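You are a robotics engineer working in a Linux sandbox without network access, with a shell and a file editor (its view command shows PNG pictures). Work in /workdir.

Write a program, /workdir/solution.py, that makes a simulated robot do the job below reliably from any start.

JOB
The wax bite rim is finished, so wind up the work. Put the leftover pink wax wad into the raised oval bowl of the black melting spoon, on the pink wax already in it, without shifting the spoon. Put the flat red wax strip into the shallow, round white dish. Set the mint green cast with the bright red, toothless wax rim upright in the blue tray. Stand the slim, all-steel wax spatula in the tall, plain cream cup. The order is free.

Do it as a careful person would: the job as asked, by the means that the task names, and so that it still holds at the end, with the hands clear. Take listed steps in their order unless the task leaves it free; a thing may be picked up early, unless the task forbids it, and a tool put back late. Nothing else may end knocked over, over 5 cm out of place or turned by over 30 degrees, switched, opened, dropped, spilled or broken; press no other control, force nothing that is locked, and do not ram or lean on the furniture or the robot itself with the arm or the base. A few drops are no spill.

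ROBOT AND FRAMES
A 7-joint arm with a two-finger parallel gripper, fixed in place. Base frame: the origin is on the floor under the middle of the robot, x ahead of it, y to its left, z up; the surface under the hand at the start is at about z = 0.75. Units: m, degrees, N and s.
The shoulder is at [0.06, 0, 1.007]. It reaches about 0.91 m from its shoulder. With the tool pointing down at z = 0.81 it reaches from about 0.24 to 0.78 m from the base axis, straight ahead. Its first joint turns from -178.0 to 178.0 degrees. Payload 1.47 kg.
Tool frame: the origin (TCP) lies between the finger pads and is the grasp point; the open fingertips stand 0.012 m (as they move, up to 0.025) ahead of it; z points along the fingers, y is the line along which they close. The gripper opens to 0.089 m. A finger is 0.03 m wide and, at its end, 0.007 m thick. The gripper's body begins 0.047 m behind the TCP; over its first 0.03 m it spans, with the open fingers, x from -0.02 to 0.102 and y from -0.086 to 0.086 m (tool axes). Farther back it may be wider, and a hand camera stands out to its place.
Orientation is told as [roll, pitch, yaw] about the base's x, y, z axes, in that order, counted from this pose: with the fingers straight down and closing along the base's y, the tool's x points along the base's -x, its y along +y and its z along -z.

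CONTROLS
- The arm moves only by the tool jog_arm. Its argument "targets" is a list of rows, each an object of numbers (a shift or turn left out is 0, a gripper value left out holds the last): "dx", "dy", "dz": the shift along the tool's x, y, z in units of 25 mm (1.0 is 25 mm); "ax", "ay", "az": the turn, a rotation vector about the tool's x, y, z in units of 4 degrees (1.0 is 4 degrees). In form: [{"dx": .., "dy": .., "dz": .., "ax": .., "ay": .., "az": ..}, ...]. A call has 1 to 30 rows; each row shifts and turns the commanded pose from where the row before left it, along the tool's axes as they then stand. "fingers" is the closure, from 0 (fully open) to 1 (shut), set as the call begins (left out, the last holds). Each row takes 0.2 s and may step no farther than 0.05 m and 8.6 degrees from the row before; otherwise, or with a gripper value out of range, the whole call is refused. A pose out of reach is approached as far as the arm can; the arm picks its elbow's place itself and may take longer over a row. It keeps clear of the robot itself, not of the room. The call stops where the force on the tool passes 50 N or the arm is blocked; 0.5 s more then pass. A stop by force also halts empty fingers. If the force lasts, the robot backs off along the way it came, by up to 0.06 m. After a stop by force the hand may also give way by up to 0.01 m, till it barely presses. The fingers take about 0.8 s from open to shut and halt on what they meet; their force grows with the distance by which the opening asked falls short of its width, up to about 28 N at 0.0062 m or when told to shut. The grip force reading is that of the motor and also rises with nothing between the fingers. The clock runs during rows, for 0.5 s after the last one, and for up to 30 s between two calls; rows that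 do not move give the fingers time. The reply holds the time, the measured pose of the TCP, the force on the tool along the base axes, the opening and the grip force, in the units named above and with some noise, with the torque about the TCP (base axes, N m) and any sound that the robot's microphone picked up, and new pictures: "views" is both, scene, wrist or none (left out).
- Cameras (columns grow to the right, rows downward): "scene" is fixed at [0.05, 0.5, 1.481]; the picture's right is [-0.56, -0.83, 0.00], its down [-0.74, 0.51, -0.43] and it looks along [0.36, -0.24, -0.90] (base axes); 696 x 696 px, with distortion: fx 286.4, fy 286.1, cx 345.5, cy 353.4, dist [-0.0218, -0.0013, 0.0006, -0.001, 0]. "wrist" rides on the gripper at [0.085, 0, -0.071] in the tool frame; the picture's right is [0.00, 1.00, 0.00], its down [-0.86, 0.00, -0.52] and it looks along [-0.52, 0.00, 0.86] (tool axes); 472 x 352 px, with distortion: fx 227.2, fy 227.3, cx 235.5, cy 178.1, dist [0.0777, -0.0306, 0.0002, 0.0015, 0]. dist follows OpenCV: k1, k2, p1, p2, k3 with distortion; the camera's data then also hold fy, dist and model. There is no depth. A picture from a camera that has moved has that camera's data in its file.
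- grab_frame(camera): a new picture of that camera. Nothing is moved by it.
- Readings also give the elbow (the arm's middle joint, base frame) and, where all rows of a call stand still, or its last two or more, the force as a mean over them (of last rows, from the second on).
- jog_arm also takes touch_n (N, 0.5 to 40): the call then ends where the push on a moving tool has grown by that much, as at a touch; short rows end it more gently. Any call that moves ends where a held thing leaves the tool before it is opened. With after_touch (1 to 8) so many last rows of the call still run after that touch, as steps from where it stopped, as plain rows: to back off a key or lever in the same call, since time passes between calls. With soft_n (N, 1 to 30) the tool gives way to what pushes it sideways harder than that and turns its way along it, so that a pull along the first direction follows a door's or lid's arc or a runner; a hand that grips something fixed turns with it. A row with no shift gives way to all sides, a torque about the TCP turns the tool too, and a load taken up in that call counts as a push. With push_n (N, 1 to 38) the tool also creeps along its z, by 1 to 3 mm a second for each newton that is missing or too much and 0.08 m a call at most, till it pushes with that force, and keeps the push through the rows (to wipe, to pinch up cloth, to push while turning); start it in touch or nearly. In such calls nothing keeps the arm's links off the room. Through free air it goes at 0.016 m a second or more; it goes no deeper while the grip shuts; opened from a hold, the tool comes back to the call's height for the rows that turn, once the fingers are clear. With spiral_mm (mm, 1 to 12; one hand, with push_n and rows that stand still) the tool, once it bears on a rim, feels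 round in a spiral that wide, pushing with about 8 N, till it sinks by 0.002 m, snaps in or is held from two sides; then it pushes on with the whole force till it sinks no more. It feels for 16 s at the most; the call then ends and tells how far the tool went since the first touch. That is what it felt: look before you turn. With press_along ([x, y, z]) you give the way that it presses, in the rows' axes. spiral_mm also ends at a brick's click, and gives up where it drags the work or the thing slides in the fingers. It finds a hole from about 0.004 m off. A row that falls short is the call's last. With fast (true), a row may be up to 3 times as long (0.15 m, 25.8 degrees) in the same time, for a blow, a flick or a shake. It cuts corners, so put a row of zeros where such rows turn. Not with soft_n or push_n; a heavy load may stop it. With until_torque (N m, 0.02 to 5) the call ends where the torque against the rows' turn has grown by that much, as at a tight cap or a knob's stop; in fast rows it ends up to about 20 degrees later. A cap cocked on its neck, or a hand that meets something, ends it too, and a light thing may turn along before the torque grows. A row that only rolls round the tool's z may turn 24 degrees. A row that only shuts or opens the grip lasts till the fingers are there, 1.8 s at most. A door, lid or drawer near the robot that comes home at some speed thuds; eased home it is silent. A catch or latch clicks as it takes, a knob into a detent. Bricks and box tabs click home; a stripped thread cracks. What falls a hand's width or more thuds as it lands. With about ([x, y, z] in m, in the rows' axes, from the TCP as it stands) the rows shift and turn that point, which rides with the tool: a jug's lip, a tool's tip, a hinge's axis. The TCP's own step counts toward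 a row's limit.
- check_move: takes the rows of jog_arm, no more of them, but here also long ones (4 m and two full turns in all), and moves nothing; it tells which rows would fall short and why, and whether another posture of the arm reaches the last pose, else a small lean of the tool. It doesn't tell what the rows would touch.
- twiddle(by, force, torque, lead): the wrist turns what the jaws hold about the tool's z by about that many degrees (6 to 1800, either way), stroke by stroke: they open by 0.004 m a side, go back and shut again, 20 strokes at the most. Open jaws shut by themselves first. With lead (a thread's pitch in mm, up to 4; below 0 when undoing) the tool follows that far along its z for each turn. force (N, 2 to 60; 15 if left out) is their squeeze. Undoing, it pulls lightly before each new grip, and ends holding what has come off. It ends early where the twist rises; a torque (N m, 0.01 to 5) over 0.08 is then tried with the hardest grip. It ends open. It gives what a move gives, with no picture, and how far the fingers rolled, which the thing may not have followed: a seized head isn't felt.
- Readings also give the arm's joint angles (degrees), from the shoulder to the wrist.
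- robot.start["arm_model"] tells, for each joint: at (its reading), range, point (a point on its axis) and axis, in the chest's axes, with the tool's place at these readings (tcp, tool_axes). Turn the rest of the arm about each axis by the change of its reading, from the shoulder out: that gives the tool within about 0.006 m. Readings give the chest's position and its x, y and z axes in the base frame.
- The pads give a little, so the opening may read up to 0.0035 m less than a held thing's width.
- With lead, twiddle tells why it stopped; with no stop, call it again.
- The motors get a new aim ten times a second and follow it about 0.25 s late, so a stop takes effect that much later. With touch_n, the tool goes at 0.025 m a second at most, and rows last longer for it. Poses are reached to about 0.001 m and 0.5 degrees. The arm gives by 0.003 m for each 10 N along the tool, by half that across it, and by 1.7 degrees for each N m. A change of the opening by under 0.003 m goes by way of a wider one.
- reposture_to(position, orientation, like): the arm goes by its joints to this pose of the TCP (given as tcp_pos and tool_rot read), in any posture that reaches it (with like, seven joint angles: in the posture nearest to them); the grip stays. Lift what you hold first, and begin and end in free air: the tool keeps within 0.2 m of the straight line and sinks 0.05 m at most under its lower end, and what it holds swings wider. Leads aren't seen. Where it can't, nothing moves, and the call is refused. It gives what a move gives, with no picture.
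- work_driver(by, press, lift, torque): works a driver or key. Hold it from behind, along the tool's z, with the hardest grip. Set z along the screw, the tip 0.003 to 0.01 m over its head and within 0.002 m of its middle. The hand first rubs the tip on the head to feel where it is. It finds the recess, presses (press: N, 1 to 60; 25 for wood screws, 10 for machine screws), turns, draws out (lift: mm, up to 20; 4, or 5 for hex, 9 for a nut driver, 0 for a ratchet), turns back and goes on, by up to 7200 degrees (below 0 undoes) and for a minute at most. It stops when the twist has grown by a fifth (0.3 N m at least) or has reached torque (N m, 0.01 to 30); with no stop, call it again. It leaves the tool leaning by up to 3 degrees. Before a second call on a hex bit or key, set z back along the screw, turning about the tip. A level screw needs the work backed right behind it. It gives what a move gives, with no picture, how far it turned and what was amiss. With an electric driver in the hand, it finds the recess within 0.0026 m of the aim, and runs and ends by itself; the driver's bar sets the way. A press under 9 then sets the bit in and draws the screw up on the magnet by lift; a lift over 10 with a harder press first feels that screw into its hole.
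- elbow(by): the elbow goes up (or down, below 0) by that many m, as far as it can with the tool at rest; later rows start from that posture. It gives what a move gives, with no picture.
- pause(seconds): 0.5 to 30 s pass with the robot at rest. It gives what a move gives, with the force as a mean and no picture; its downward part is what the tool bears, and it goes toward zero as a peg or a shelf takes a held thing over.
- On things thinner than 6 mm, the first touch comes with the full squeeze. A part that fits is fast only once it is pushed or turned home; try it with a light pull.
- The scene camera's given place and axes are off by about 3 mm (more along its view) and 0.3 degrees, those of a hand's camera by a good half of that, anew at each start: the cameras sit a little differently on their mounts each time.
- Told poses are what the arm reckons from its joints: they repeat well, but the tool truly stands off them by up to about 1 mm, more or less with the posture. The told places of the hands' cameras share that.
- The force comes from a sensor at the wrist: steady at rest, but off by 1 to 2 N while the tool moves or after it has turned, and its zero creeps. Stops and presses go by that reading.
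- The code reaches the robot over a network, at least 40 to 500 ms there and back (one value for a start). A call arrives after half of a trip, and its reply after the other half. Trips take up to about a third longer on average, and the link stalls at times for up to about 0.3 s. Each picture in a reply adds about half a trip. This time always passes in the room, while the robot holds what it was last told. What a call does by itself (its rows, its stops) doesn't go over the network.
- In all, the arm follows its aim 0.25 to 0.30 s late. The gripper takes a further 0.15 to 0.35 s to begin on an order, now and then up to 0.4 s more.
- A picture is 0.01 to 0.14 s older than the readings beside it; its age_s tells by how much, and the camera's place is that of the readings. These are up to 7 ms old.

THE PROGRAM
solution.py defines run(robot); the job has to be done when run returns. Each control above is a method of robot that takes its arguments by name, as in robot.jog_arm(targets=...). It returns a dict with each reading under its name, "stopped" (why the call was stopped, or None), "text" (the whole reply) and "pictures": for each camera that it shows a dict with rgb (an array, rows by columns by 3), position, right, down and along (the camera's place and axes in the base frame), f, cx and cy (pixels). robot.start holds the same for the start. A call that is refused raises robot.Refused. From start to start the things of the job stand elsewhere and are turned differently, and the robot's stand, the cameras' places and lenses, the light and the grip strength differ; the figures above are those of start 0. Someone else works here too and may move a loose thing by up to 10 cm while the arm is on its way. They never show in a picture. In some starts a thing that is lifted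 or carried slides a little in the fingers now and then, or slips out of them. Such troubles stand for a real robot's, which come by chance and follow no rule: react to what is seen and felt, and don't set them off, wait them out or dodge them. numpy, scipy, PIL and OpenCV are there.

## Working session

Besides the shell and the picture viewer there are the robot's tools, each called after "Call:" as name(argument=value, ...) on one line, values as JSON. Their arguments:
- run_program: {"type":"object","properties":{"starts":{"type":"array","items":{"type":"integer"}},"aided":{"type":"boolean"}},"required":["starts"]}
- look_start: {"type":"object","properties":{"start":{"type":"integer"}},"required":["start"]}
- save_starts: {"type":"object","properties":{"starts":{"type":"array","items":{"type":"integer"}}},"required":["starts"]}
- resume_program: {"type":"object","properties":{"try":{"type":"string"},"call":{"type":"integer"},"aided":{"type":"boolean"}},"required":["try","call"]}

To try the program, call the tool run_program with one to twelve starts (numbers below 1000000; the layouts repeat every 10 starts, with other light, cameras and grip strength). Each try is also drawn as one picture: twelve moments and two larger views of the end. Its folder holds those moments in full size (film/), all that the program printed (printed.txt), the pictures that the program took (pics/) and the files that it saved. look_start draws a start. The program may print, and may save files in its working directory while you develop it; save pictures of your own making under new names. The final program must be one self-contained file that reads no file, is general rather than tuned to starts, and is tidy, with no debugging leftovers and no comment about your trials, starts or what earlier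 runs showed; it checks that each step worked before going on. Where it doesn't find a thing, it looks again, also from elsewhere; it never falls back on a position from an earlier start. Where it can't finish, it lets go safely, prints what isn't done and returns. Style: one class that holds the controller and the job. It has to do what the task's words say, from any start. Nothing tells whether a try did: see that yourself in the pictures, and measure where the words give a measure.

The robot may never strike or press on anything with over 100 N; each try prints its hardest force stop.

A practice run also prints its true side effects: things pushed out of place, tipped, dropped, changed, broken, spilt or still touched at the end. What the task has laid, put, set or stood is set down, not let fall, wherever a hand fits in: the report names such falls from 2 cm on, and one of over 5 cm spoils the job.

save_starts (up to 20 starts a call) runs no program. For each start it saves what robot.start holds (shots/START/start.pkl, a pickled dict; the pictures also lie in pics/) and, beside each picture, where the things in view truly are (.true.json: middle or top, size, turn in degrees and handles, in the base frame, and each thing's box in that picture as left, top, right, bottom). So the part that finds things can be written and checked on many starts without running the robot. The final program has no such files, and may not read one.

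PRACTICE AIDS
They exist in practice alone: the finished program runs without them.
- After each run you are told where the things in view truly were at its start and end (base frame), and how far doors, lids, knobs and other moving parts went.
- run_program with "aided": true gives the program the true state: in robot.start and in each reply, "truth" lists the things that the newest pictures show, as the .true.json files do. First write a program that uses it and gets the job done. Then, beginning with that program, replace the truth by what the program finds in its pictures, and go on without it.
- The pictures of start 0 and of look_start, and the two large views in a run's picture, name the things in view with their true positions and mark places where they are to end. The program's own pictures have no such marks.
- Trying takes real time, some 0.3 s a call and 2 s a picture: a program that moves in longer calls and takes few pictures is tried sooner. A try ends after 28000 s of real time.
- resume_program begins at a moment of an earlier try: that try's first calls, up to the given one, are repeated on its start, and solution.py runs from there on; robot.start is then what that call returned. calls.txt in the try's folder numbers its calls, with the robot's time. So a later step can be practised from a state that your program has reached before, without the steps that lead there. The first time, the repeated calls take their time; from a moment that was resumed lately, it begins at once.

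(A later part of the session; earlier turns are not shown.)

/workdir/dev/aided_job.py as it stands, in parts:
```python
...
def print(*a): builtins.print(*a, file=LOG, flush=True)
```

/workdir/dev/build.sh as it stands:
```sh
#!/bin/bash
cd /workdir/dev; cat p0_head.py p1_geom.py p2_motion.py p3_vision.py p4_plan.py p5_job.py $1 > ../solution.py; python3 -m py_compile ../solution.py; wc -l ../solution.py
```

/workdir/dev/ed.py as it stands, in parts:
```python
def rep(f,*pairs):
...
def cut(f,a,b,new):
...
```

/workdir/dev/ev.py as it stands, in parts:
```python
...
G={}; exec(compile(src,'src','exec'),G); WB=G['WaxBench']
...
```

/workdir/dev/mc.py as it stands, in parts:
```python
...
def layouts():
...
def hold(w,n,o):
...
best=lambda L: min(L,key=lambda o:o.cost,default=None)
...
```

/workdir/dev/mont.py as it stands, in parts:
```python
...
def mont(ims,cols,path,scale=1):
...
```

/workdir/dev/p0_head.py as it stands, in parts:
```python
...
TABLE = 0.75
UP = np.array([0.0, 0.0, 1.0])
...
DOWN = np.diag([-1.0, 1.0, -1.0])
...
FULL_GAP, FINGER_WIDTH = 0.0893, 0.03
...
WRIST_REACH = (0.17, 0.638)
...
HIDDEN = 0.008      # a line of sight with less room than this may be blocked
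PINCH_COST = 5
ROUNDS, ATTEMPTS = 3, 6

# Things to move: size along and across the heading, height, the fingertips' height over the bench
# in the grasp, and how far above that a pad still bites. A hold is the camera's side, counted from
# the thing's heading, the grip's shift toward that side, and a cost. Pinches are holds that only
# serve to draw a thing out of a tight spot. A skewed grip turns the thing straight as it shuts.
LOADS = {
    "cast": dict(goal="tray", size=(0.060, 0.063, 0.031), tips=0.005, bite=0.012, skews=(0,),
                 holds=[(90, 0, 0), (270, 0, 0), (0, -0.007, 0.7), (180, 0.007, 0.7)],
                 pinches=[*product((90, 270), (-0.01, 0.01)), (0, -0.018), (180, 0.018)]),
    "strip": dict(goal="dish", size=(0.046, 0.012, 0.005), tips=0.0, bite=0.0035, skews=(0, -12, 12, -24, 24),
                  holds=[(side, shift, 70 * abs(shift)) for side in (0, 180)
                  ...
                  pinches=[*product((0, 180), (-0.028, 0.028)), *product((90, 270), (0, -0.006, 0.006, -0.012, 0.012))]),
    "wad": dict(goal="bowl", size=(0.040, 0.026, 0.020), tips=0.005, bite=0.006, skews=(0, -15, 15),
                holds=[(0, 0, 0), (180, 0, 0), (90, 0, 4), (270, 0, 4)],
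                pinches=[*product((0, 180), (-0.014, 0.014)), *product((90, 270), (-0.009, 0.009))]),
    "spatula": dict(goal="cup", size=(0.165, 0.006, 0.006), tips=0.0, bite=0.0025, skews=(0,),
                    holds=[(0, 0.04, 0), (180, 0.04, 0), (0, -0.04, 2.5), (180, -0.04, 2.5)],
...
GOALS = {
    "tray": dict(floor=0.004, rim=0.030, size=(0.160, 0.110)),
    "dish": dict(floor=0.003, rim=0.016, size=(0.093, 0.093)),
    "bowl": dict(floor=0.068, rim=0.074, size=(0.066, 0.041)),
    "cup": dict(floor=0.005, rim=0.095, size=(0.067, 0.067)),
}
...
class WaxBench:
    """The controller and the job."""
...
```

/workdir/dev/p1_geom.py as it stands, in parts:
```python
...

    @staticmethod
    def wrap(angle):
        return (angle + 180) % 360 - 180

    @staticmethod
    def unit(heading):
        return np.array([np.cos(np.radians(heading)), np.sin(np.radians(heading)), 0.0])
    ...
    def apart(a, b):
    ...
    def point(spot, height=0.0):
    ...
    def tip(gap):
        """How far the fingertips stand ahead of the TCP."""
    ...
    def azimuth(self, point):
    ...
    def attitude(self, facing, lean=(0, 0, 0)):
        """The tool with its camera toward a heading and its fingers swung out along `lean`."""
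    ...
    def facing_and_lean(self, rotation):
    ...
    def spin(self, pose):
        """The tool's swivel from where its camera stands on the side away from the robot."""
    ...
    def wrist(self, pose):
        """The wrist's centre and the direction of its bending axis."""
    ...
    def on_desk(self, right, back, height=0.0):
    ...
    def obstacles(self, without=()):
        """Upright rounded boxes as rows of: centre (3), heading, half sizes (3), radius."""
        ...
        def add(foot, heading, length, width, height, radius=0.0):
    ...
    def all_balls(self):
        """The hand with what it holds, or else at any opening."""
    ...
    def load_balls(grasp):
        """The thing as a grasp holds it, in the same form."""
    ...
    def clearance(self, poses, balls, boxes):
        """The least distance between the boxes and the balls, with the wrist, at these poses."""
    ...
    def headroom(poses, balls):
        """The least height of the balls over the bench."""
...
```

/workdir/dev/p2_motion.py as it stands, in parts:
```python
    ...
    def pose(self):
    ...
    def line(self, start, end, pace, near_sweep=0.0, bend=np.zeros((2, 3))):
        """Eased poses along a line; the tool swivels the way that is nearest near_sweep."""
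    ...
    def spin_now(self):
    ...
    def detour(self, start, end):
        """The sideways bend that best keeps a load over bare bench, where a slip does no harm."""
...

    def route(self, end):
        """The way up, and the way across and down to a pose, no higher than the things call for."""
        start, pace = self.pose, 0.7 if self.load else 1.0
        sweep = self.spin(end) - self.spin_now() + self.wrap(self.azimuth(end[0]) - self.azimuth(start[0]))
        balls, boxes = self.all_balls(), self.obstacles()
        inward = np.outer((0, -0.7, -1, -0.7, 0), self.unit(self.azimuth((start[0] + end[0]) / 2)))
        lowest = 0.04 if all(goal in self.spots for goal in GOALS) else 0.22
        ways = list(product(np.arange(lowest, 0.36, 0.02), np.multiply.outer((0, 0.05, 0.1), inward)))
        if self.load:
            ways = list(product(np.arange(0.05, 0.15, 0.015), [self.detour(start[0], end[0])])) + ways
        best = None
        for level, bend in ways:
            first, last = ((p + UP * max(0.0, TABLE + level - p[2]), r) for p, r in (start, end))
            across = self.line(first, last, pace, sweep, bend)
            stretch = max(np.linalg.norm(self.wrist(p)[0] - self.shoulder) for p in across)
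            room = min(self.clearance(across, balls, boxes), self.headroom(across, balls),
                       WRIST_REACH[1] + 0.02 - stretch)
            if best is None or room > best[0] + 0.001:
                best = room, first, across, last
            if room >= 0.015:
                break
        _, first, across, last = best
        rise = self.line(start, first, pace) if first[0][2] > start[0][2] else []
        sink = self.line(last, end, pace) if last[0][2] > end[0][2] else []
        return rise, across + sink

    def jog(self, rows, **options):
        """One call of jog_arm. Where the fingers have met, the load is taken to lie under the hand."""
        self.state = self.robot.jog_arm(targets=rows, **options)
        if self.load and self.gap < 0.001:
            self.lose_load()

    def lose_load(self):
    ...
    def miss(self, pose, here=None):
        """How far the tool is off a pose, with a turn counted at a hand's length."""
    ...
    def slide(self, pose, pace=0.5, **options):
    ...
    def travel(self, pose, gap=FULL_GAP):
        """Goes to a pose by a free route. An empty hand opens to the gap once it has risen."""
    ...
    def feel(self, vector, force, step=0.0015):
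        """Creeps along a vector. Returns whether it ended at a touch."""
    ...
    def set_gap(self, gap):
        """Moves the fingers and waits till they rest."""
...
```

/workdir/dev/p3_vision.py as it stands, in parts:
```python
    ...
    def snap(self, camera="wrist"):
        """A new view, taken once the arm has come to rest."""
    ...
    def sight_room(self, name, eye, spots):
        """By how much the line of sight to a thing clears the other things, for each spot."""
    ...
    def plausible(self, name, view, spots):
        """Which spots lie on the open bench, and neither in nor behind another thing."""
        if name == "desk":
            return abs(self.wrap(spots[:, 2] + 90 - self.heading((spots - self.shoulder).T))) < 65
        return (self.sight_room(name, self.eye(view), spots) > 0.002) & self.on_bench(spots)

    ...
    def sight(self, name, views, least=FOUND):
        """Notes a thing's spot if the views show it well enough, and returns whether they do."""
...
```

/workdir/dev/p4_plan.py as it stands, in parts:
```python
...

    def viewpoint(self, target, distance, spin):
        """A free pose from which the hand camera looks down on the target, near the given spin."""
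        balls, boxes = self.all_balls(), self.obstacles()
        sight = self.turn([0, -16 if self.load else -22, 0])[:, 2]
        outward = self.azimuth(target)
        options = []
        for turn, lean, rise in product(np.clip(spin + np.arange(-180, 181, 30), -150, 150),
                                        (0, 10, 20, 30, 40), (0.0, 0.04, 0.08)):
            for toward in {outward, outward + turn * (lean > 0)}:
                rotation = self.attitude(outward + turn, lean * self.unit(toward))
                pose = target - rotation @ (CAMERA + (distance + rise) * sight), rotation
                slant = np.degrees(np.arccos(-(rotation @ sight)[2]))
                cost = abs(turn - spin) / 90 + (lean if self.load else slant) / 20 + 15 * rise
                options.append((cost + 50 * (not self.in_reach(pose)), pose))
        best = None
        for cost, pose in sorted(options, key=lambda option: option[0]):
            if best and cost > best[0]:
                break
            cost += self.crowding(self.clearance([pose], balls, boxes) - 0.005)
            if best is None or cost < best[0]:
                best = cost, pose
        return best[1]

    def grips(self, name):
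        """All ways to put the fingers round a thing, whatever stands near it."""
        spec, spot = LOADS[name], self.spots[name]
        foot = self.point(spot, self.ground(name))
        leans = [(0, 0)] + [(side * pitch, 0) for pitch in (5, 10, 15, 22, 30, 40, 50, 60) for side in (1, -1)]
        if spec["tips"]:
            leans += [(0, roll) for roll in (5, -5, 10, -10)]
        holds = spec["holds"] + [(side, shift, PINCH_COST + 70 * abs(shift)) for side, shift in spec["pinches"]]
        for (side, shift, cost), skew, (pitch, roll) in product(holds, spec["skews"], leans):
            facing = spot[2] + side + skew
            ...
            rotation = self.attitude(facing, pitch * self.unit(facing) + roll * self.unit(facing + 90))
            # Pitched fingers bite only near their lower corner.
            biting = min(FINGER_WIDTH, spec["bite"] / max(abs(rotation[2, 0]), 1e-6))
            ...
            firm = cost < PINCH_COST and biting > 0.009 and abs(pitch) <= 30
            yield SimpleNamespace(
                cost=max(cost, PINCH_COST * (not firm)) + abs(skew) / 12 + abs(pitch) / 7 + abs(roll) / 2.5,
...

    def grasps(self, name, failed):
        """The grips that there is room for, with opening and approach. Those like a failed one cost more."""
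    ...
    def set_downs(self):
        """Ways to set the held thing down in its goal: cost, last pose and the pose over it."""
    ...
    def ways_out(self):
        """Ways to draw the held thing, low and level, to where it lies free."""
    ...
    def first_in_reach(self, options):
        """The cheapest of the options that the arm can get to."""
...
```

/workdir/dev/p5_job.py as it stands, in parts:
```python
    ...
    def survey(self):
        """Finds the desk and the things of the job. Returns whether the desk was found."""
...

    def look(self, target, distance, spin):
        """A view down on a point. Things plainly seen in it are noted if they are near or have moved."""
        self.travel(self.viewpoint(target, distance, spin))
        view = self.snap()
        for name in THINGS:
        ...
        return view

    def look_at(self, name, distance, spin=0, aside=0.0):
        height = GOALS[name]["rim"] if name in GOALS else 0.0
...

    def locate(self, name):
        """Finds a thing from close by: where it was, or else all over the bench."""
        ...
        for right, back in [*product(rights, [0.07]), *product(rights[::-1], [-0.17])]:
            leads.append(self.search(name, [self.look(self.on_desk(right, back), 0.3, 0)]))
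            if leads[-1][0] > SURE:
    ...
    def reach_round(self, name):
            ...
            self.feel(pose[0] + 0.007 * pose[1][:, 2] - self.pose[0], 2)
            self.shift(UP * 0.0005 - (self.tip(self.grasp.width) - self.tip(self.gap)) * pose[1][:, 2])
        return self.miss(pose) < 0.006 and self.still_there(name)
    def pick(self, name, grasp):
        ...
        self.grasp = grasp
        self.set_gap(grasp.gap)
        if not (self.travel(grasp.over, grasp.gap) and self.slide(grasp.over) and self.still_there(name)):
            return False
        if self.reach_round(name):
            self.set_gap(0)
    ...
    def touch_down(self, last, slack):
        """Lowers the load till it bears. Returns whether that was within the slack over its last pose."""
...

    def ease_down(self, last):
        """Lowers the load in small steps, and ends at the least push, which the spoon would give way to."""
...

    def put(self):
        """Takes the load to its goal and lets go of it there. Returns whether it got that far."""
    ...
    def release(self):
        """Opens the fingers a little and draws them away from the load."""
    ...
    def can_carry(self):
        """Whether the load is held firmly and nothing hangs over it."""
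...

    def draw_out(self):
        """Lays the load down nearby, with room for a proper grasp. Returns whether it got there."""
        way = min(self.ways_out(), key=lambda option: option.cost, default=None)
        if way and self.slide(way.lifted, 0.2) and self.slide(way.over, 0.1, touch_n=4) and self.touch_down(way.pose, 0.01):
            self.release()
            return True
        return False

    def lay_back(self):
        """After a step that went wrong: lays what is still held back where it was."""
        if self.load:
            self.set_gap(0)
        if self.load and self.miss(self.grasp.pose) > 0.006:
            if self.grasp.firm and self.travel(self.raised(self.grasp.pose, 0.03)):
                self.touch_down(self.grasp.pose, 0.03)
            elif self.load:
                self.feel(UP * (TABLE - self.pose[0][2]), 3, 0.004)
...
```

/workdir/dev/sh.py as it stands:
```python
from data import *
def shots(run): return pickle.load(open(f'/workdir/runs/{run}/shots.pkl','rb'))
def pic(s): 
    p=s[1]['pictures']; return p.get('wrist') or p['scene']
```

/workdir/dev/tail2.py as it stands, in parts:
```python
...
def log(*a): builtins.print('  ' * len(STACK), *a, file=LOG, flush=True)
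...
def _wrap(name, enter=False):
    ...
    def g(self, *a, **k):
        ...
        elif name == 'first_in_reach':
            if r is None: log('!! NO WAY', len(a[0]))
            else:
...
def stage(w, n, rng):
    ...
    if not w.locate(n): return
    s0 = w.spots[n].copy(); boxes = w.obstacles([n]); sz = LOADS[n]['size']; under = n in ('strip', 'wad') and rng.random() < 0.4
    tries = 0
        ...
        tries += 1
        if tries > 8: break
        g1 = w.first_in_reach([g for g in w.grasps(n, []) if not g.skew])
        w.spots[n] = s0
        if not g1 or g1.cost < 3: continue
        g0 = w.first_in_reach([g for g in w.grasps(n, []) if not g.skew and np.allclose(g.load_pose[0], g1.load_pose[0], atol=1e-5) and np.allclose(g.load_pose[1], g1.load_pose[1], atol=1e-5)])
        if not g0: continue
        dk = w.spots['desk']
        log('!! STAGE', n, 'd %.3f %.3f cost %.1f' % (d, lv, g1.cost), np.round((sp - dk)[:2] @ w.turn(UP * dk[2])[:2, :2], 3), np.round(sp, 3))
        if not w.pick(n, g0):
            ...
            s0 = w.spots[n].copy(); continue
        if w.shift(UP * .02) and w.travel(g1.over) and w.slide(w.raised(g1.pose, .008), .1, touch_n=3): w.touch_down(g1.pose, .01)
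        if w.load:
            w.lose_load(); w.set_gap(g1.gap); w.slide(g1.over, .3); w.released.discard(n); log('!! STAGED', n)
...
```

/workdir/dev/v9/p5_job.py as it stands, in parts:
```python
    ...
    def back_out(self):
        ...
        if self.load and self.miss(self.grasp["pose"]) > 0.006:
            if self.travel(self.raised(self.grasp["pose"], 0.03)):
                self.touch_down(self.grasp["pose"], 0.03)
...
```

```bash
cd /workdir/dev && grep -E 'wad_edge|ease_down|moved.*wad' ../runs/01[01]*/log.txt | sed 's/.*start//; s/log.txt: *//' | cut -c1-90 | grep -v '^38' ; cat > tail3.py <<'E'
def run(robot):
    w = WaxBench(robot); w.survey()
    def true():
        w.jog([{}], views='wrist')
        t = next(t for t in w.state['truth'] if t['name'] == 'red wax strip'); return np.array([*t['centre'][:2], t['yaw']]), t['centre'][2], t
    w.locate('strip'); print(true()[2])
    for side, shift, pitch, squeeze, lift in [(0,0,40,.002,-.0005),(0,0,40,1,-.0005),(0,0,40,.002,.0005),(0,0,60,.002,-.0005),(0,0,60,1,-.0005),(0,0,22,.002,-.0005),(0,0,22,1,-.0005),(0,0,22,1,.0005),
                                              (0,0,15,1,-.0005),(0,0,15,1,.0005),(90,0,40,.002,-.0005),(90,0,40,1,-.0005),(0,0,0,1,.002),(0,0,0,1,.003),(0,0,0,.002,.003),(0,.028,0,1,-.0005)]:
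        w.look_at('strip', .22); w.spots['strip'] = true()[0]
        LOADS['strip'].update(holds=[(side, shift, 0), (side + 180, shift, 0)], pinches=[], skews=(0,))
        g = w.first_in_reach([g for g in w.grasps('strip', []) if abs(np.linalg.norm(w.facing_and_lean(g.pose[1])[1]) - pitch) < 1])
        if not g: print('none', side, pitch); continue
        w.set_gap(g.gap); w.travel(g.over, g.gap); z = g.pose[1][:, 2]
        w.slide((g.pose[0] - .008 * z, g.pose[1]), .3); w.feel(g.pose[0] + .007 * z - w.pose[0], 2)
        adv = w.tip(g.width) - w.tip(w.gap); touch = (w.pose[0] - adv * z - g.pose[0])[2]
        w.jog([{}] * 2); f0 = w.state['mean force'][2]
        w.shift(UP * lift - adv * z); w.set_gap(max(g.width - squeeze, 0)); gap = w.gap; w.jog([{}] * 2); f1 = w.state['mean force'][2]; h = (w.pose[0] - g.pose[0])[2]
        w.shift(UP * .015, .2); zz = true()[1]; gap2 = w.gap; w.jog([{}] * 2); f2 = w.state['mean force'][2]
        print(side, shift, pitch, squeeze, lift, 'touch %.1f at %.1f F %.1f %.1f gap %.4f %.4f z %.3f' % (1000 * touch, 1000 * h, f0 - f2, f1 - f2, gap, gap2, zz))
        w.shift(-UP * .014, .2); w.set_gap(g.gap); w.shift(UP * .04)
E
./build.sh tail3.py
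```

```text
21/wad_edge  -> 0.023 z 0.78 gap 0.0253
21/wad_edge  -> 0.025 z 0.9074 gap 0.0253
21/ease_down  True [ 0.1 -0.1  0.3] 0.0253
21/>> moved 197.5 pink wax wad [0.421 0.39  0.833] [0.422 0.39  0.828] tcp [0.4222, 0.3888
25/>> moved 200.3 pink wax wad [0.298 0.51  0.76 ] [0.253 0.535 0.76 ] tcp [0.2964, 0.51, 
25/wad_edge  -> 0.025 z 0.7799 gap 0.0249
25/wad_edge  -> 0.024 z 0.9081 gap 0.0249
25/ease_down  True [0.1 0.7 0.4] 0.0249
25/>> moved 256.6 pink wax wad [0.422 0.318 0.833] [0.424 0.318 0.828] tcp [0.4221, 0.3181
26/wad_edge  -> 0.023 z 0.7797 gap 0.0252
26/wad_edge  -> 0.023 z 0.9065 gap 0.0252
26/ease_down  True [ 0.1  0.6 -0.2] 0.0252
26/>> moved 201.2 pink wax wad [0.422 0.319 0.832] [0.421 0.318 0.828] tcp [0.4224, 0.3178
27/wad_edge  -> 0.023 z 0.7797 gap 0.0254
27/wad_edge  -> 0.021 z 0.9056 gap 0.0254
27/ease_down  True [ 0.6 -0.1 -0.5] 0.0254
27/>> moved 213.7 pink wax wad [ 0.524 -0.024  0.832] [ 0.524 -0.024  0.828] tcp [0.524, -
30/>> moved 362.0 pink wax wad [0.216 0.509 0.76 ] [0.176 0.55  0.76 ] tcp [0.1911, 0.504,
30/wad_edge  -> 0.025 z 0.7792 gap 0.04
30/wad_edge  -> 0.017 z 0.7784 gap 0.0397
30/wad_edge  -> 0.016 z 0.9082 gap 0.039
30/ease_down  True [ 0.2  0.1 -0.2] 0.039
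30/>> moved 468.8 pink wax wad [0.374 0.286 0.834] [0.373 0.287 0.828] tcp [0.3755, 0.2868
32/wad_edge  -> 0.021 z 0.7802 gap 0.0248
32/wad_edge  -> 0.021 z 0.9059 gap 0.0248
32/ease_down  True [-0.5 -0.   8.5] 0.0248
32/>> moved 414.7 pink wax wad [0.388 0.352 0.841] [0.386 0.352 0.828] tcp [0.3872, 0.3507
33/wad_edge  -> 0.025 z 0.7817 gap 0.0248
33/wad_edge  -> 0.026 z 0.783 gap 0.0257
33/wad_edge  -> 0.031 z 0.9056 gap 0.0251
33/ease_down  True [ 0.1  0.4 -0.5] 0.0251
33/>> moved 398.3 pink wax wad [0.376 0.278 0.837] [0.374 0.277 0.828] tcp [0.3799, 0.278,
34/wad_edge  -> 0.006 z 0.781 gap 0.0252
34/>> moved 292.5 pink wax wad [0.427 0.27  0.76 ] [0.43  0.271 0.76 ] tcp [0.4246, 0.2662
34/wad_edge  -> 0.020 z 0.7818 gap 0.0248
34/wad_edge  -> 0.025 z 0.7804 gap 0.0252
34/wad_edge  -> 0.025 z 0.9068 gap 0.0252
34/ease_down  True [ 0.9 -0.2  4.3] 0.0252
34/>> moved 358.2 pink wax wad [0.463 0.288 0.836] [0.462 0.288 0.828] tcp [0.4629, 0.2884
39/wad_edge  -> 0.019 z 0.7817 gap 0.0248
39/wad_edge  -> 0.018 z 0.9071 gap 0.0248
39/ease_down  True [-0.2  0.1  0. ] 0.0245
39/>> moved 407.8 pink wax wad [0.491 0.319 0.833] [0.49  0.319 0.828] tcp [0.4949, 0.3138
1276 ../solution.py
```

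Call:
run_program(starts=[7], aided=true)

```text
start 7: the program ran to its end; ended at 487 s after 315 calls; force stops 0; side effects: none; picture: runs/012_start7/film.png
truly, at the start (base frame, m): pink wax wad middle [0.363, 0.269, 0.76], turned -74.0 degrees; melting spoon bowl top [0.523, -0.025, 0.815], turned -90.0 degrees; red wax strip middle [0.381, 0.067, 0.752], turned 93.0 degrees; white plastic dish middle [0.66, 0.386, 0.758], turned -123.0 degrees; mint cast with wax rim middle [0.672, 0.202, 0.766], turned -5.0 degrees; finished tray top [0.424, 0.458, 0.754], turned -100.0 degrees; steel wax spatula middle [0.63, -0.07, 0.754], turned -97.0 degrees; instrument cup middle [0.448, -0.158, 0.798], turned -102.0 degrees; wax melting spoon middle [0.52, 0.023, 0.787], turned -90.0 degrees
truly, at the end (base frame, m): melting spoon bowl top [0.523, -0.025, 0.815], turned -90.0 degrees; red wax strip middle [0.383, 0.065, 0.752], turned 93.0 degrees; white plastic dish middle [0.66, 0.386, 0.758], turned -123.0 degrees; mint cast with wax rim middle [0.672, 0.202, 0.766], turned -5.0 degrees; steel wax spatula middle [0.63, -0.07, 0.754], turned -97.0 degrees; instrument cup middle [0.448, -0.158, 0.798], turned -102.0 degrees; wax melting spoon middle [0.52, 0.023, 0.787], turned -90.0 degrees; oilcloth mat middle [0.734, 0.03, 0.75], turned -90.0 degrees; wick holder middle [0.765, -0.019, 0.777], turned -90.0 degrees; steel spirit lamp middle [0.765, -0.019, 0.767], turned -90.0 degrees; tooth case lid middle [0.8, 0.142, 0.78], turned to -0.0 degrees (shut 0.0, open 150.0); tooth case middle [0.8, 0.142, 0.772], turned -86.0 degrees; tooth case middle [0.8, 0.142, 0.757], turned -87.0 degrees; tooth case lid middle [0.824, 0.125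, 0.796], turned to -0.0 degrees (shut 0.0, open 150.0); tooth case middle [0.824, 0.125, 0.788], turned -91.0 degrees; tooth case middle [0.824, 0.125, 0.772], turned -90.0 degrees
truly, parts that move: tooth case lid turns from 0 (shut) to 150 (open) degrees: -0 at the start, -0 to -0 on the way, -0 at the end; tooth case lid turns from 0 (shut) to 150 (open) degrees: -0 at the start, -0 to -0 on the way, -0 at the end; tooth case lid turns from 0 (shut) to 150 (open) degrees: -0 at the start, -0 to -0 on the way, -0 at the end
{'name': 'red wax strip', 'centre': [0.381, 0.067, 0.752], 'size': [0.046, 0.012, 0.005], 'yaw': 93.0, 'tilt': 0, 'foot_top_z': [0.75, 0.755]}
0 0 40 0.002 -0.0005 touch 0.2 at 0.2 F 0.0 -0.3 gap 0.0124 0.0124 z 0.767
0 0 40 1 -0.0005 touch 0.0 at 0.2 F 0.4 2.5 gap 0.0124 0.0124 z 0.767
0 0 40 0.002 0.0005 touch 0.1 at 0.5 F 0.4 0.4 gap 0.0124 0.0124 z 0.768
0 0 60 0.002 -0.0005 touch 0.2 at 0.2 F 0.4 2.9 gap 0.0124 0.0124 z 0.767
0 0 60 1 -0.0005 touch 0.1 at -0.0 F 0.3 1.9 gap 0.0124 0.0124 z 0.767
0 0 22 0.002 -0.0005 touch -0.1 at 0.1 F 0.4 2.8 gap 0.0124 0.0124 z 0.767
0 0 22 1 -0.0005 touch 0.1 at 0.1 F 0.1 2.6 gap 0.0124 0.0124 z 0.767
0 0 22 1 0.0005 touch -0.1 at 0.3 F 0.6 0.3 gap 0.0124 0.0124 z 0.767
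0 0 15 1 -0.0005 touch -0.3 at 0.3 F 0.3 2.5 gap 0.0124 0.0124 z 0.767
0 0 15 1 0.0005 touch -0.1 at 0.3 F 0.3 0.1 gap 0.0124 0.0124 z 0.768
none 90 40
none 90 40
0 0 0 1 0.002 touch -0.1 at 1.7 F 0.3 0.2 gap 0.0124 0.0124 z 0.768
0 0 0 1 0.003 touch -0.1 at 4.2 F 0.2 3.2 gap 0.0000 0.0000 z 0.752
0 0 0 0.002 0.003 touch -0.2 at 4.7 F 0.3 3.6 gap 0.0095 0.0092 z 0.752
0 0.028 0 1 -0.0005 touch -0.0 at 0.0 F 0.0 2.3 gap 0.0124 0.0124 z 0.767
```

```bash
cd /workdir/runs; sed -n '/192.4 red wax/,/cost 13.5 spin 148/p' 011_start38/log.txt | sed 's/^ *//' | cut -c1-120 | grep -vE 'feel|still_there|reach_round'; cd ../dev; python -c "
from sh import *
A=shots('011_start38')
I=[]
for i in range(22,30):
    im=pic(A[i])['rgb'].copy(); cv2.putText(im,'%d %s'%(i,A[i][0][-30:]),(3,14),0,.5,(255,255,0),1); I.append(im); print(i,A[i][1]['tcp_pos'],A[i][1]['tool_rot'],A[i][2].get('strip'),A[i][2]['bowl'])
mont(I,4,'/tmp/a.png')
"
```

```text
>> moved 192.4 red wax strip [ 0.481 -0.103  0.752] [ 0.531 -0.053  0.752] tcp [0.4645, -0.0868, 0.784]
fit strip (0.000 [0.4814, -0.1007, 139.5]) #23
pick strip -> False z 0.8312 gap 0.0445
locate strip ... t 198.4
search strip (0.000 [0.4814, -0.1007, 139.5]) #24
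search strip (0.000 [0.4814, -0.1007, 139.5]) #25
search strip (0.000 [0.4814, -0.1007, 139.5]) #26
search strip (0.896 [0.5284, -0.0516, 138.0]) #27
search strip (0.387 [0.5167, -0.0421, 138.0]) #28
search strip (0.481 [0.6279, -0.1094, 172.5]) #29
search strip (0.000 None) #31
search strip (0.000 None) #32
search strip (0.000 None) #33
search strip (0.507 [0.5146, -0.0386, 136.5]) #34
search strip (0.347 [0.5156, -0.0404, 136.5]) #35
search strip (0.609 [0.54, -0.06, 136.5]) #36
locate strip -> True z 0.928 gap 0.0888
way 0 of 60 cost 13.2 spin -46 lean 40 gap 0.044 w 0.012 PINCH x -0.003
pick strip ... t 231.7
fit strip (0.769 [0.5354, -0.057, 138.0]) #37
fit strip (0.712 [0.5412, -0.0632, 135.0]) #38
pick strip -> False z 0.8208 gap 0.044
locate strip ... t 257.4
search strip (0.000 None) #39
search strip (0.000 None) #40
search strip (0.405 [0.5406, -0.0772, 76.5]) #41
search strip (0.433 [0.5117, -0.037, 138.0]) #42
search strip (0.350 [0.5153, -0.0407, 136.5]) #43
search strip (0.605 [0.5393, -0.0586, 141.0]) #44
locate strip -> True z 0.9282 gap 0.0888
way 0 of 62 cost 13.3 spin -7 lean 30 gap 0.050 w 0.012 PINCH x -0.006
pick strip ... t 275.6
fit strip (0.824 [0.5339, -0.0542, 139.5]) #45
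fit strip (0.713 [0.5372, -0.0564, 144.0]) #46
pick strip -> False z 0.8268 gap 0.0501
locate strip ... t 300.0
search strip (0.000 None) #47
search strip (0.000 None) #48
search strip (0.392 [0.5385, -0.0588, 135.0]) #49
search strip (0.423 [0.5124, -0.0396, 138.0]) #50
search strip (0.351 [0.5149, -0.0422, 138.0]) #51
search strip (0.595 [0.5383, -0.0591, 139.5]) #52
locate strip -> True z 0.9282 gap 0.0888
way 0 of 62 cost 13.5 spin 148 lean 40 gap 0.038 w 0.012 PINCH x 0.003
22 [0.4606, -0.0848, 0.83] [0.3, 4.8, 151.6] [ 4.81350104e-01 -1.00719128e-01  1.39500000e+02] [ 5.31430310e-01 -5.44945221e-02  2.73500000e+02]
23 [0.4647, -0.0868, 0.7769] [-0.1, 5.0, 151.5] [ 4.81350104e-01 -1.00719128e-01  1.39500000e+02] [ 5.31430310e-01 -5.44945221e-02  2.73500000e+02]
24 [0.4108, -0.1161, 0.8992] [0.0, 20.0, 161.8] [ 4.81350104e-01 -1.00719128e-01  1.39500000e+02] [ 5.31430310e-01 -5.44945221e-02  2.73500000e+02]
25 [0.4608, -0.0635, 0.9009] [0.1, 19.8, 170.9] [ 4.81350104e-01 -1.00719128e-01  1.39500000e+02] [ 5.30554273e-01 -5.65518403e-02  2.73500000e+02]
26 [0.507, -0.0156, 0.9272] [0.0, 20.0, 177.9] [ 4.81350104e-01 -1.00719128e-01  1.39500000e+02] [ 5.30870195e-01 -5.35269116e-02  2.73500000e+02]
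27 [0.3521, -0.026, 0.9276] [-0.1, 20.3, 175.1] [ 4.81350104e-01 -1.00719128e-01  1.39500000e+02] [ 5.30870195e-01 -5.35269116e-02  2.73500000e+02]
28 [0.4115, -0.1185, 0.9289] [0.3, 19.9, 161.4] [ 5.28353553e-01 -5.16464466e-02  1.38000000e+02] [ 5.30870195e-01 -5.35269116e-02  2.73500000e+02]
29 [0.5653, -0.115, 0.9272] [-0.3, 20.0, 167.2] [ 5.28353553e-01 -5.16464466e-02  1.38000000e+02] [ 5.31430310e-01 -5.44945221e-02  2.73500000e+02]
```

View /tmp/a.png

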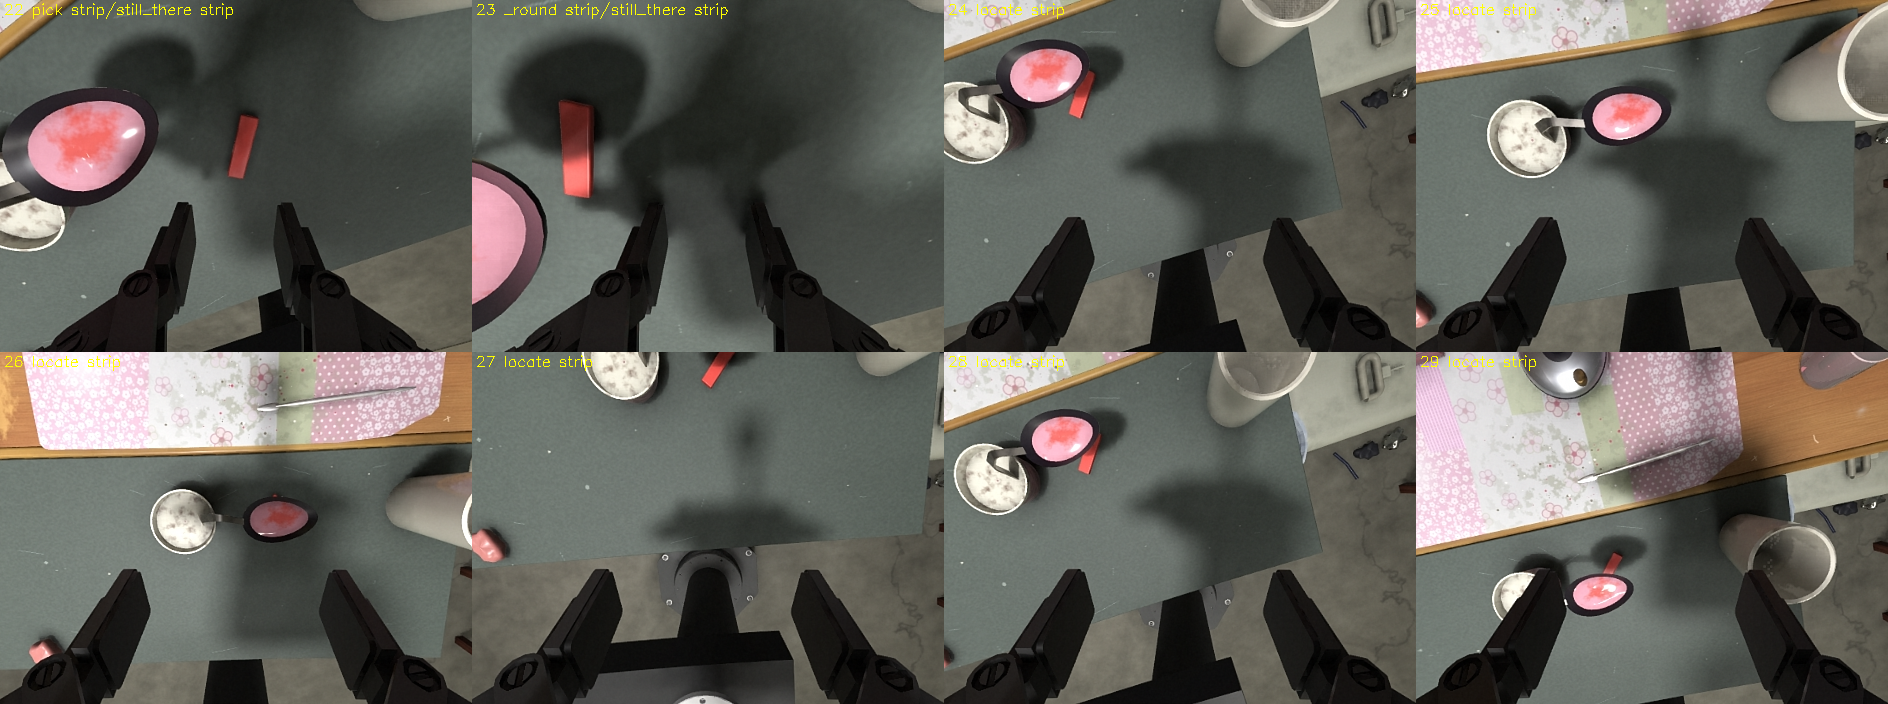

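```bash
cd /workdir/dev && python - <<'E'
from ed import *
rep('p0_head.py','''# Things to move: size along and across the heading, height, the fingertips' height over the bench
# in the grasp, and how far above that a pad still bites. A hold is the camera's side, counted from
# the thing's heading, the grip's shift toward that side, and a cost. Pinches are holds that only
# serve to draw a thing out of a tight spot. A skewed grip turns the thing straight as it shuts.''',
'''# Things to move: size along and across the heading, and height; the fingertips' height in the grasp,
# the height that a pad must reach under to bite, and the steepest pitch of the hand for carrying.
# A hold is the camera's side, counted from the thing's heading, the grip's shift toward that side,
# and a cost. Pinches are holds that only serve to draw a thing out of a tight spot. A skewed grip
# turns the thing straight as it shuts.''',
'bite=0.012,','bite=0.015, pitch=30,','bite=0.0035,','bite=0.002, pitch=15,','bite=0.006,','bite=0.009, pitch=15,','bite=0.0025,','bite=0.002, pitch=15,',
'PINCH_COST = 5','AMPLE_ROOM = 0.015  # on the way\nPINCH_COST = 5')
cut('p4_plan.py','            # Pitched fingers bite','            yield Simple','''            firm = cost < PINCH_COST and abs(pitch) <= spec["pitch"]
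            tips = spec["tips"] if firm else min(spec["tips"], 0.002)
            # Pitched fingers bite only over a stretch behind and before their lower corner.
            depth, slope = spec["bite"] - tips, np.tan(np.radians(abs(pitch))) + 1e-9
            behind, before = depth * slope, min(depth / slope, FINGER_WIDTH)
            if abs(shift) > (length + behind + before) / 2 - 0.008:
                continue
            corner = (foot + shift * self.unit(facing - skew) - np.sign(pitch) * (before - behind) / 2 * self.unit(facing)
                      + UP * (tips + (width / 2 + 0.007) * abs(rotation[2, 1])))
            position = corner + rotation @ (np.sign(pitch) * FINGER_WIDTH / 2, 0, -self.tip(width))
            middle = foot + UP * spec["size"][2] / 2 + shift * (self.unit(facing - skew) - self.unit(facing))
''')
rep('p4_plan.py','''    def viewpoint(self, target, distance, spin):
        """A free pose from which the hand camera looks down on the target, near the given spin."""
''','''    def viewpoint(self, target, distance, spin, slant):
        """A free pose from which the hand camera looks down on the target, near the given spin and slant."""
''','''        outward = self.azimuth(target)
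        options''','''        outward, wanted = self.azimuth(target), self.attitude(0, slant)[:, 2]
        options''','lean * self.unit(toward))','lean * self.unit(toward) + slant)',
'''                slant = np.degrees(np.arccos(-(rotation @ sight)[2]))
                cost = abs(turn - spin) / 90 + (lean if self.load else slant) / 20 + 15 * rise''',
'''                askew = np.degrees(np.linalg.norm(rotation @ sight - wanted))
                cost = abs(turn - spin) / 90 + (lean if self.load else askew) / 20 + 15 * rise''')
cut('p2_motion.py','    def route(self','    def jog(','''    def route(self, end):
        """The way up, and the way across and down to a pose, nowhere higher than the things call for."""
        start, pace = self.pose, 0.7 if self.load else 1.0
        sweep = self.spin(end) - self.spin_now() + self.wrap(self.azimuth(end[0]) - self.azimuth(start[0]))
        balls, boxes = self.all_balls(), self.obstacles()

        def room(pose):
            slack = WRIST_REACH[1] + 0.02 - np.linalg.norm(self.wrist(pose)[0] - self.shoulder)
            return min(self.clearance([pose], balls, boxes), self.headroom([pose], balls), slack, AMPLE_ROOM)

        def lift(pose):
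            rises = np.arange(0, 0.3, 0.015) if room(pose) < AMPLE_ROOM else [0]
            return max(rises, key=lambda rise: room(self.raised(pose, rise)) - 0.01 * rise)

        lowest = TABLE + (0.05 if all(goal in self.spots for goal in GOALS) else 0.22)
        first, last = (self.raised(pose, max(0.0, lowest - pose[0][2])) for pose in (start, end))
        inward = np.outer((0, -0.7, -1, -0.7, 0), self.unit(self.azimuth((start[0] + end[0]) / 2)))
        bends, paths = [self.detour(start[0], end[0])] if self.load else [], []
        for bend in bends + [0 * inward, 0.05 * inward, 0.1 * inward]:
            path = [first] + self.line(first, last, pace, sweep, bend)
            steps = abs(np.subtract.outer(range(len(path)), range(len(path))))
            lifts = np.max([*map(lift, path)] - 0.02 * np.maximum(steps - 2, 0), axis=1)
            path = [*map(self.raised, path, lifts)]
            paths.append((min(map(room, path)), path))
            if paths[-1][0] > 0.8 * AMPLE_ROOM:
                break
        path = max(paths, key=lambda rated: rated[0])[1]
        rise = self.line(start, path[0], pace) if path[0][0][2] > start[0][2] + 0.001 else []
        sink = self.line(path[-1], end, pace) if path[-1][0][2] > end[0][2] + 0.001 else []
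        return rise, path[1:] + sink

''')
rep('p3_vision.py','spots) > 0.002) & self.on_bench','spots) > -0.002) & self.on_bench')
rep('p5_job.py','''    def look(self, target, distance, spin):''','''    def look(self, target, distance, spin=0, slant=(0, 0, 0)):''','distance, spin))\n        view = self.snap()','distance, spin, slant))\n        view = self.snap()',
'self.on_desk(right, back), 0.3, 0)','self.on_desk(right, back), 0.3)',
'''    @staticmethod
    def raised(pose, height):
        return pose[0] + UP * height, pose[1]

''','','self.shift(UP * 0.0005 - (self.tip(self.grasp.width) - self.tip(self.gap)) * pose[1][:, 2])','self.shift((self.tip(self.gap) - self.tip(self.grasp.width)) * pose[1][:, 2])',
'''            self.set_gap(grasp.gap)
        self.slide(grasp.over, 0.3)
        return False
''','''        self.back_off()
        return False

    def back_off(self):
        """Opens the fingers and takes them away as they came."""
        self.set_gap(self.grasp.gap)
        self.slide(self.grasp.over, 0.3)
''','if self.grasp.firm and self.travel(','if self.travel(')
rep('p1_geom.py','''    @staticmethod
    def tip(gap)''','''    @staticmethod
    def raised(pose, height):
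        return pose[0] + UP * height, pose[1]

    @staticmethod
    def tip(gap)''')
cut('p5_job.py','    def look_at','    def locate','''    def look_at(self, name, distance, spin=0, slant=(0, 0, 0)):
        return self.look(self.point(self.spots[name], GOALS[name]["rim"] if name in GOALS else 0.0), distance, spin, slant)

    def confirm(self, name):
        """Looks from one open side after another, till a view shows the thing where it was seen last."""
        slants, looks = [(9, 90), (9, 270), *product([35], (90, 270, 0, 180, 45, 225, 135, 315))], 0
        for angle, side in 2 * slants:
            last = self.spots[name]
            slant = angle * self.unit(last[2] + side)
            eye = self.point(last) - 0.25 * self.attitude(0, slant)[:, 2]
            if self.sight_room(name, eye, last + np.outer((-0.02, 0, 0.02), self.unit(last[2]))).min() < 0:
                continue
            if self.sight(name, [self.look_at(name, 0.25, slant=slant)]) and self.apart(last, self.spots[name]) < 0.012:
                return True
            looks += 1
            if looks == 6:
                break
        return False

''')
cut('p5_job.py','    def ease_down','    def put(','''    def push_at(self, pose):
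        """The upward force on the tool at rest at a pose."""
        self.slide(pose, 0.1)
        self.jog([{}] * 3)
        return self.state["mean force"][2]

    def ease_down(self, last):
        """Lowers the load in small steps, and ends at the least push, which the spoon would give way to."""
        before = self.push_at(self.raised(last, 0.008))
        for height in (0.006, 0.004, 0.002, 0.0):
            push = self.push_at(self.raised(last, height))
            if push > before + 0.5 and push > self.push_at(self.raised(last, height + 0.002)) + 0.5:
                break
            before = push
        return self.miss(last) < 0.01

''')
cut('p5_job.py','    def draw_out','    def lay_back','''    def draw_out(self):
        """Lays the load down nearby, with room for a proper grasp. Returns whether it got there."""
        start, way = self.pose, min(self.ways_out(), key=lambda option: option.cost, default=None)
        if way and self.slide(way.lifted, 0.2):
            if self.slide(way.over, 0.1, touch_n=4) and self.touch_down(way.pose, 0.01) and self.load:
                self.release()
                return True
            self.slide(way.lifted, 0.1)
        if self.load:
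            self.slide(start, 0.1, touch_n=3)
        if self.load:
            self.lose_load()
        self.back_off()
        return False

''')
rep('tail2.py','''        if w.shift(UP * .02) and w.travel(g1.over) and w.slide(w.raised(g1.pose, .008), .1, touch_n=3): w.touch_down(g1.pose, .01)
''','''        if w.shift(UP * .02) and w.travel(way.over) and w.slide(way.lifted, .1, touch_n=3): w.slide(w.raised(g1.pose, .001), .1, touch_n=3)
''','''        if not g1 or g1.cost < 3: continue
''','''        if not g1 or g1.cost < 3: continue
        st = w.state; w.load, w.grasp = n, g1; w.state = {**st, 'finger_gap': g1.width, 'tcp_pos': g1.pose[0], 'tool_rot': Rotation.from_matrix(g1.pose[1] @ DOWN.T).as_euler('xyz', degrees=True)}
        way = min(w.ways_out(), key=lambda o: o.cost, default=None); w.load = None; w.state = st
        if not way: log('!! STUCK', n, sp); continue
''',"if r is None: log('!! NO WAY'","if r is None: log('NO WAY'","rng.random() < 0.4","rng.random() < 0.6","tries > 8","tries > 12")
E
./build.sh tail2.py; python -c "import sys; sys.path.insert(0,'..'); import solution"; cat > pl.py <<'E'
from mc import *
for run,w in layouts():
    L=[]
    for n in G['LOADS']:
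        o=best(w.grasps(n,[]))
        f,l=w.facing_and_lean(o.pose[1]); hold(w,n,o); c=w.can_carry()
        d=best(w.set_downs() if c else w.ways_out()); t1=time.time(); r=sum(w.route(d.over),[]); t2=time.time(); h=[w.headroom([p],w.load_balls(o)) for p in r]
        L.append('%s %.1f/%.0f %s %.1f h %.0f %.0f t%.1f'%(n,o.cost,np.linalg.norm(l),'dn' if c else 'OUT',d.cost,1000*np.median(h),1000*max(h),t2-t1))
        w.load=None; w.released.add(n); w.spots[n]=w.spots[G['LOADS'][n]['goal']]
    print(run,' | '.join(L))
E
python pl.py; python -c "
from sh import *
A=shots('010_start26')
I=[pic(a)['rgb'] for a in A if 'still_there dish' in a[0]][:2]
mont(I,4,'/tmp/a.png')
"; grep 'fit dish' ../runs/010_start26/log.txt
```

```text
1379 ../solution.py
20 cast 0.7/5 dn 0.7 h 36 50 t0.0 | strip 0.0/0 dn 0.7 h 30 36 t0.0 | wad 0.0/0 dn 0.3 h 91 113 t0.0 | spatula 0.1/0 dn 0.6 h 101 127 t0.1
21 cast 1.5/0 dn 0.8 h 37 50 t0.0 | strip 0.2/0 dn 4.2 h 29 36 t0.0 | wad 0.0/0 dn 0.4 h 68 109 t0.0 | spatula 1.0/0 dn 0.8 h 90 127 t0.0
22 cast 1.8/10 dn 0.6 h 35 64 t0.0 | strip 0.2/0 dn 4.1 h 30 36 t0.0 | wad 0.8/0 dn 0.3 h 76 109 t0.0 | spatula 0.2/0 dn 0.1 h 57 127 t0.0
23 cast 2.0/5 dn 0.3 h 49 61 t0.0 | strip 0.0/0 dn 0.7 h 30 36 t0.0 | wad 0.1/0 dn 0.1 h 76 109 t0.0 | spatula 0.1/0 dn 0.1 h 117 141 t0.1
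24 cast 0.7/0 dn 0.5 h 50 64 t0.0 | strip 4.1/0 dn 3.4 h 31 81 t0.0 | wad 1.1/0 dn 0.2 h 96 115 t0.0 | spatula 0.2/0 dn 0.9 h 63 142 t0.0
25 cast 0.6/0 dn 0.5 h 36 64 t0.0 | strip 6.6/0 OUT 2.1 h 43 57 t0.0 | wad 0.0/0 dn 0.3 h 89 112 t0.0 | spatula 0.1/0 dn 0.9 h 116 129 t0.1
26 cast 0.6/0 dn 0.5 h 42 64 t0.0 | strip 1.7/0 dn 3.5 h 30 36 t0.0 | wad 0.2/0 dn 0.0 h 87 119 t0.0 | spatula 0.2/0 dn 0.3 h 57 136 t0.0
27 cast 0.6/0 dn 0.6 h 36 64 t0.0 | strip 0.2/0 dn 1.9 h 30 36 t0.0 | wad 0.0/0 dn 0.3 h 59 109 t0.0 | spatula 0.2/0 dn 0.1 h 57 141 t0.0
28 cast 0.0/0 dn 0.5 h 36 50 t0.0 | strip 0.0/0 dn 0.8 h 30 36 t0.0 | wad 0.0/0 dn 0.3 h 55 107 t0.0 | spatula 0.1/0 dn 0.9 h 104 129 t0.0
29 cast 0.9/0 dn 0.3 h 37 50 t0.0 | strip 0.1/0 dn 1.8 h 30 36 t0.0 | wad 4.2/0 dn 0.5 h 97 109 t0.1 | spatula 0.9/0 dn 0.2 h 115 137 t0.0
     fit dish (1.000 [0.2215, 0.717, 0.0]) #17
     fit dish (0.416 [0.2185, 0.7165, 0.0]) #18
     fit dish (1.000 [0.22, 0.7165, 0.0]) #20
     fit dish (0.351 [0.217, 0.7135, 0.0]) #21
     fit dish (1.000 [0.22, 0.7165, 0.0]) #23
     fit dish (0.208 [0.22, 0.7165, 0.0]) #24
```

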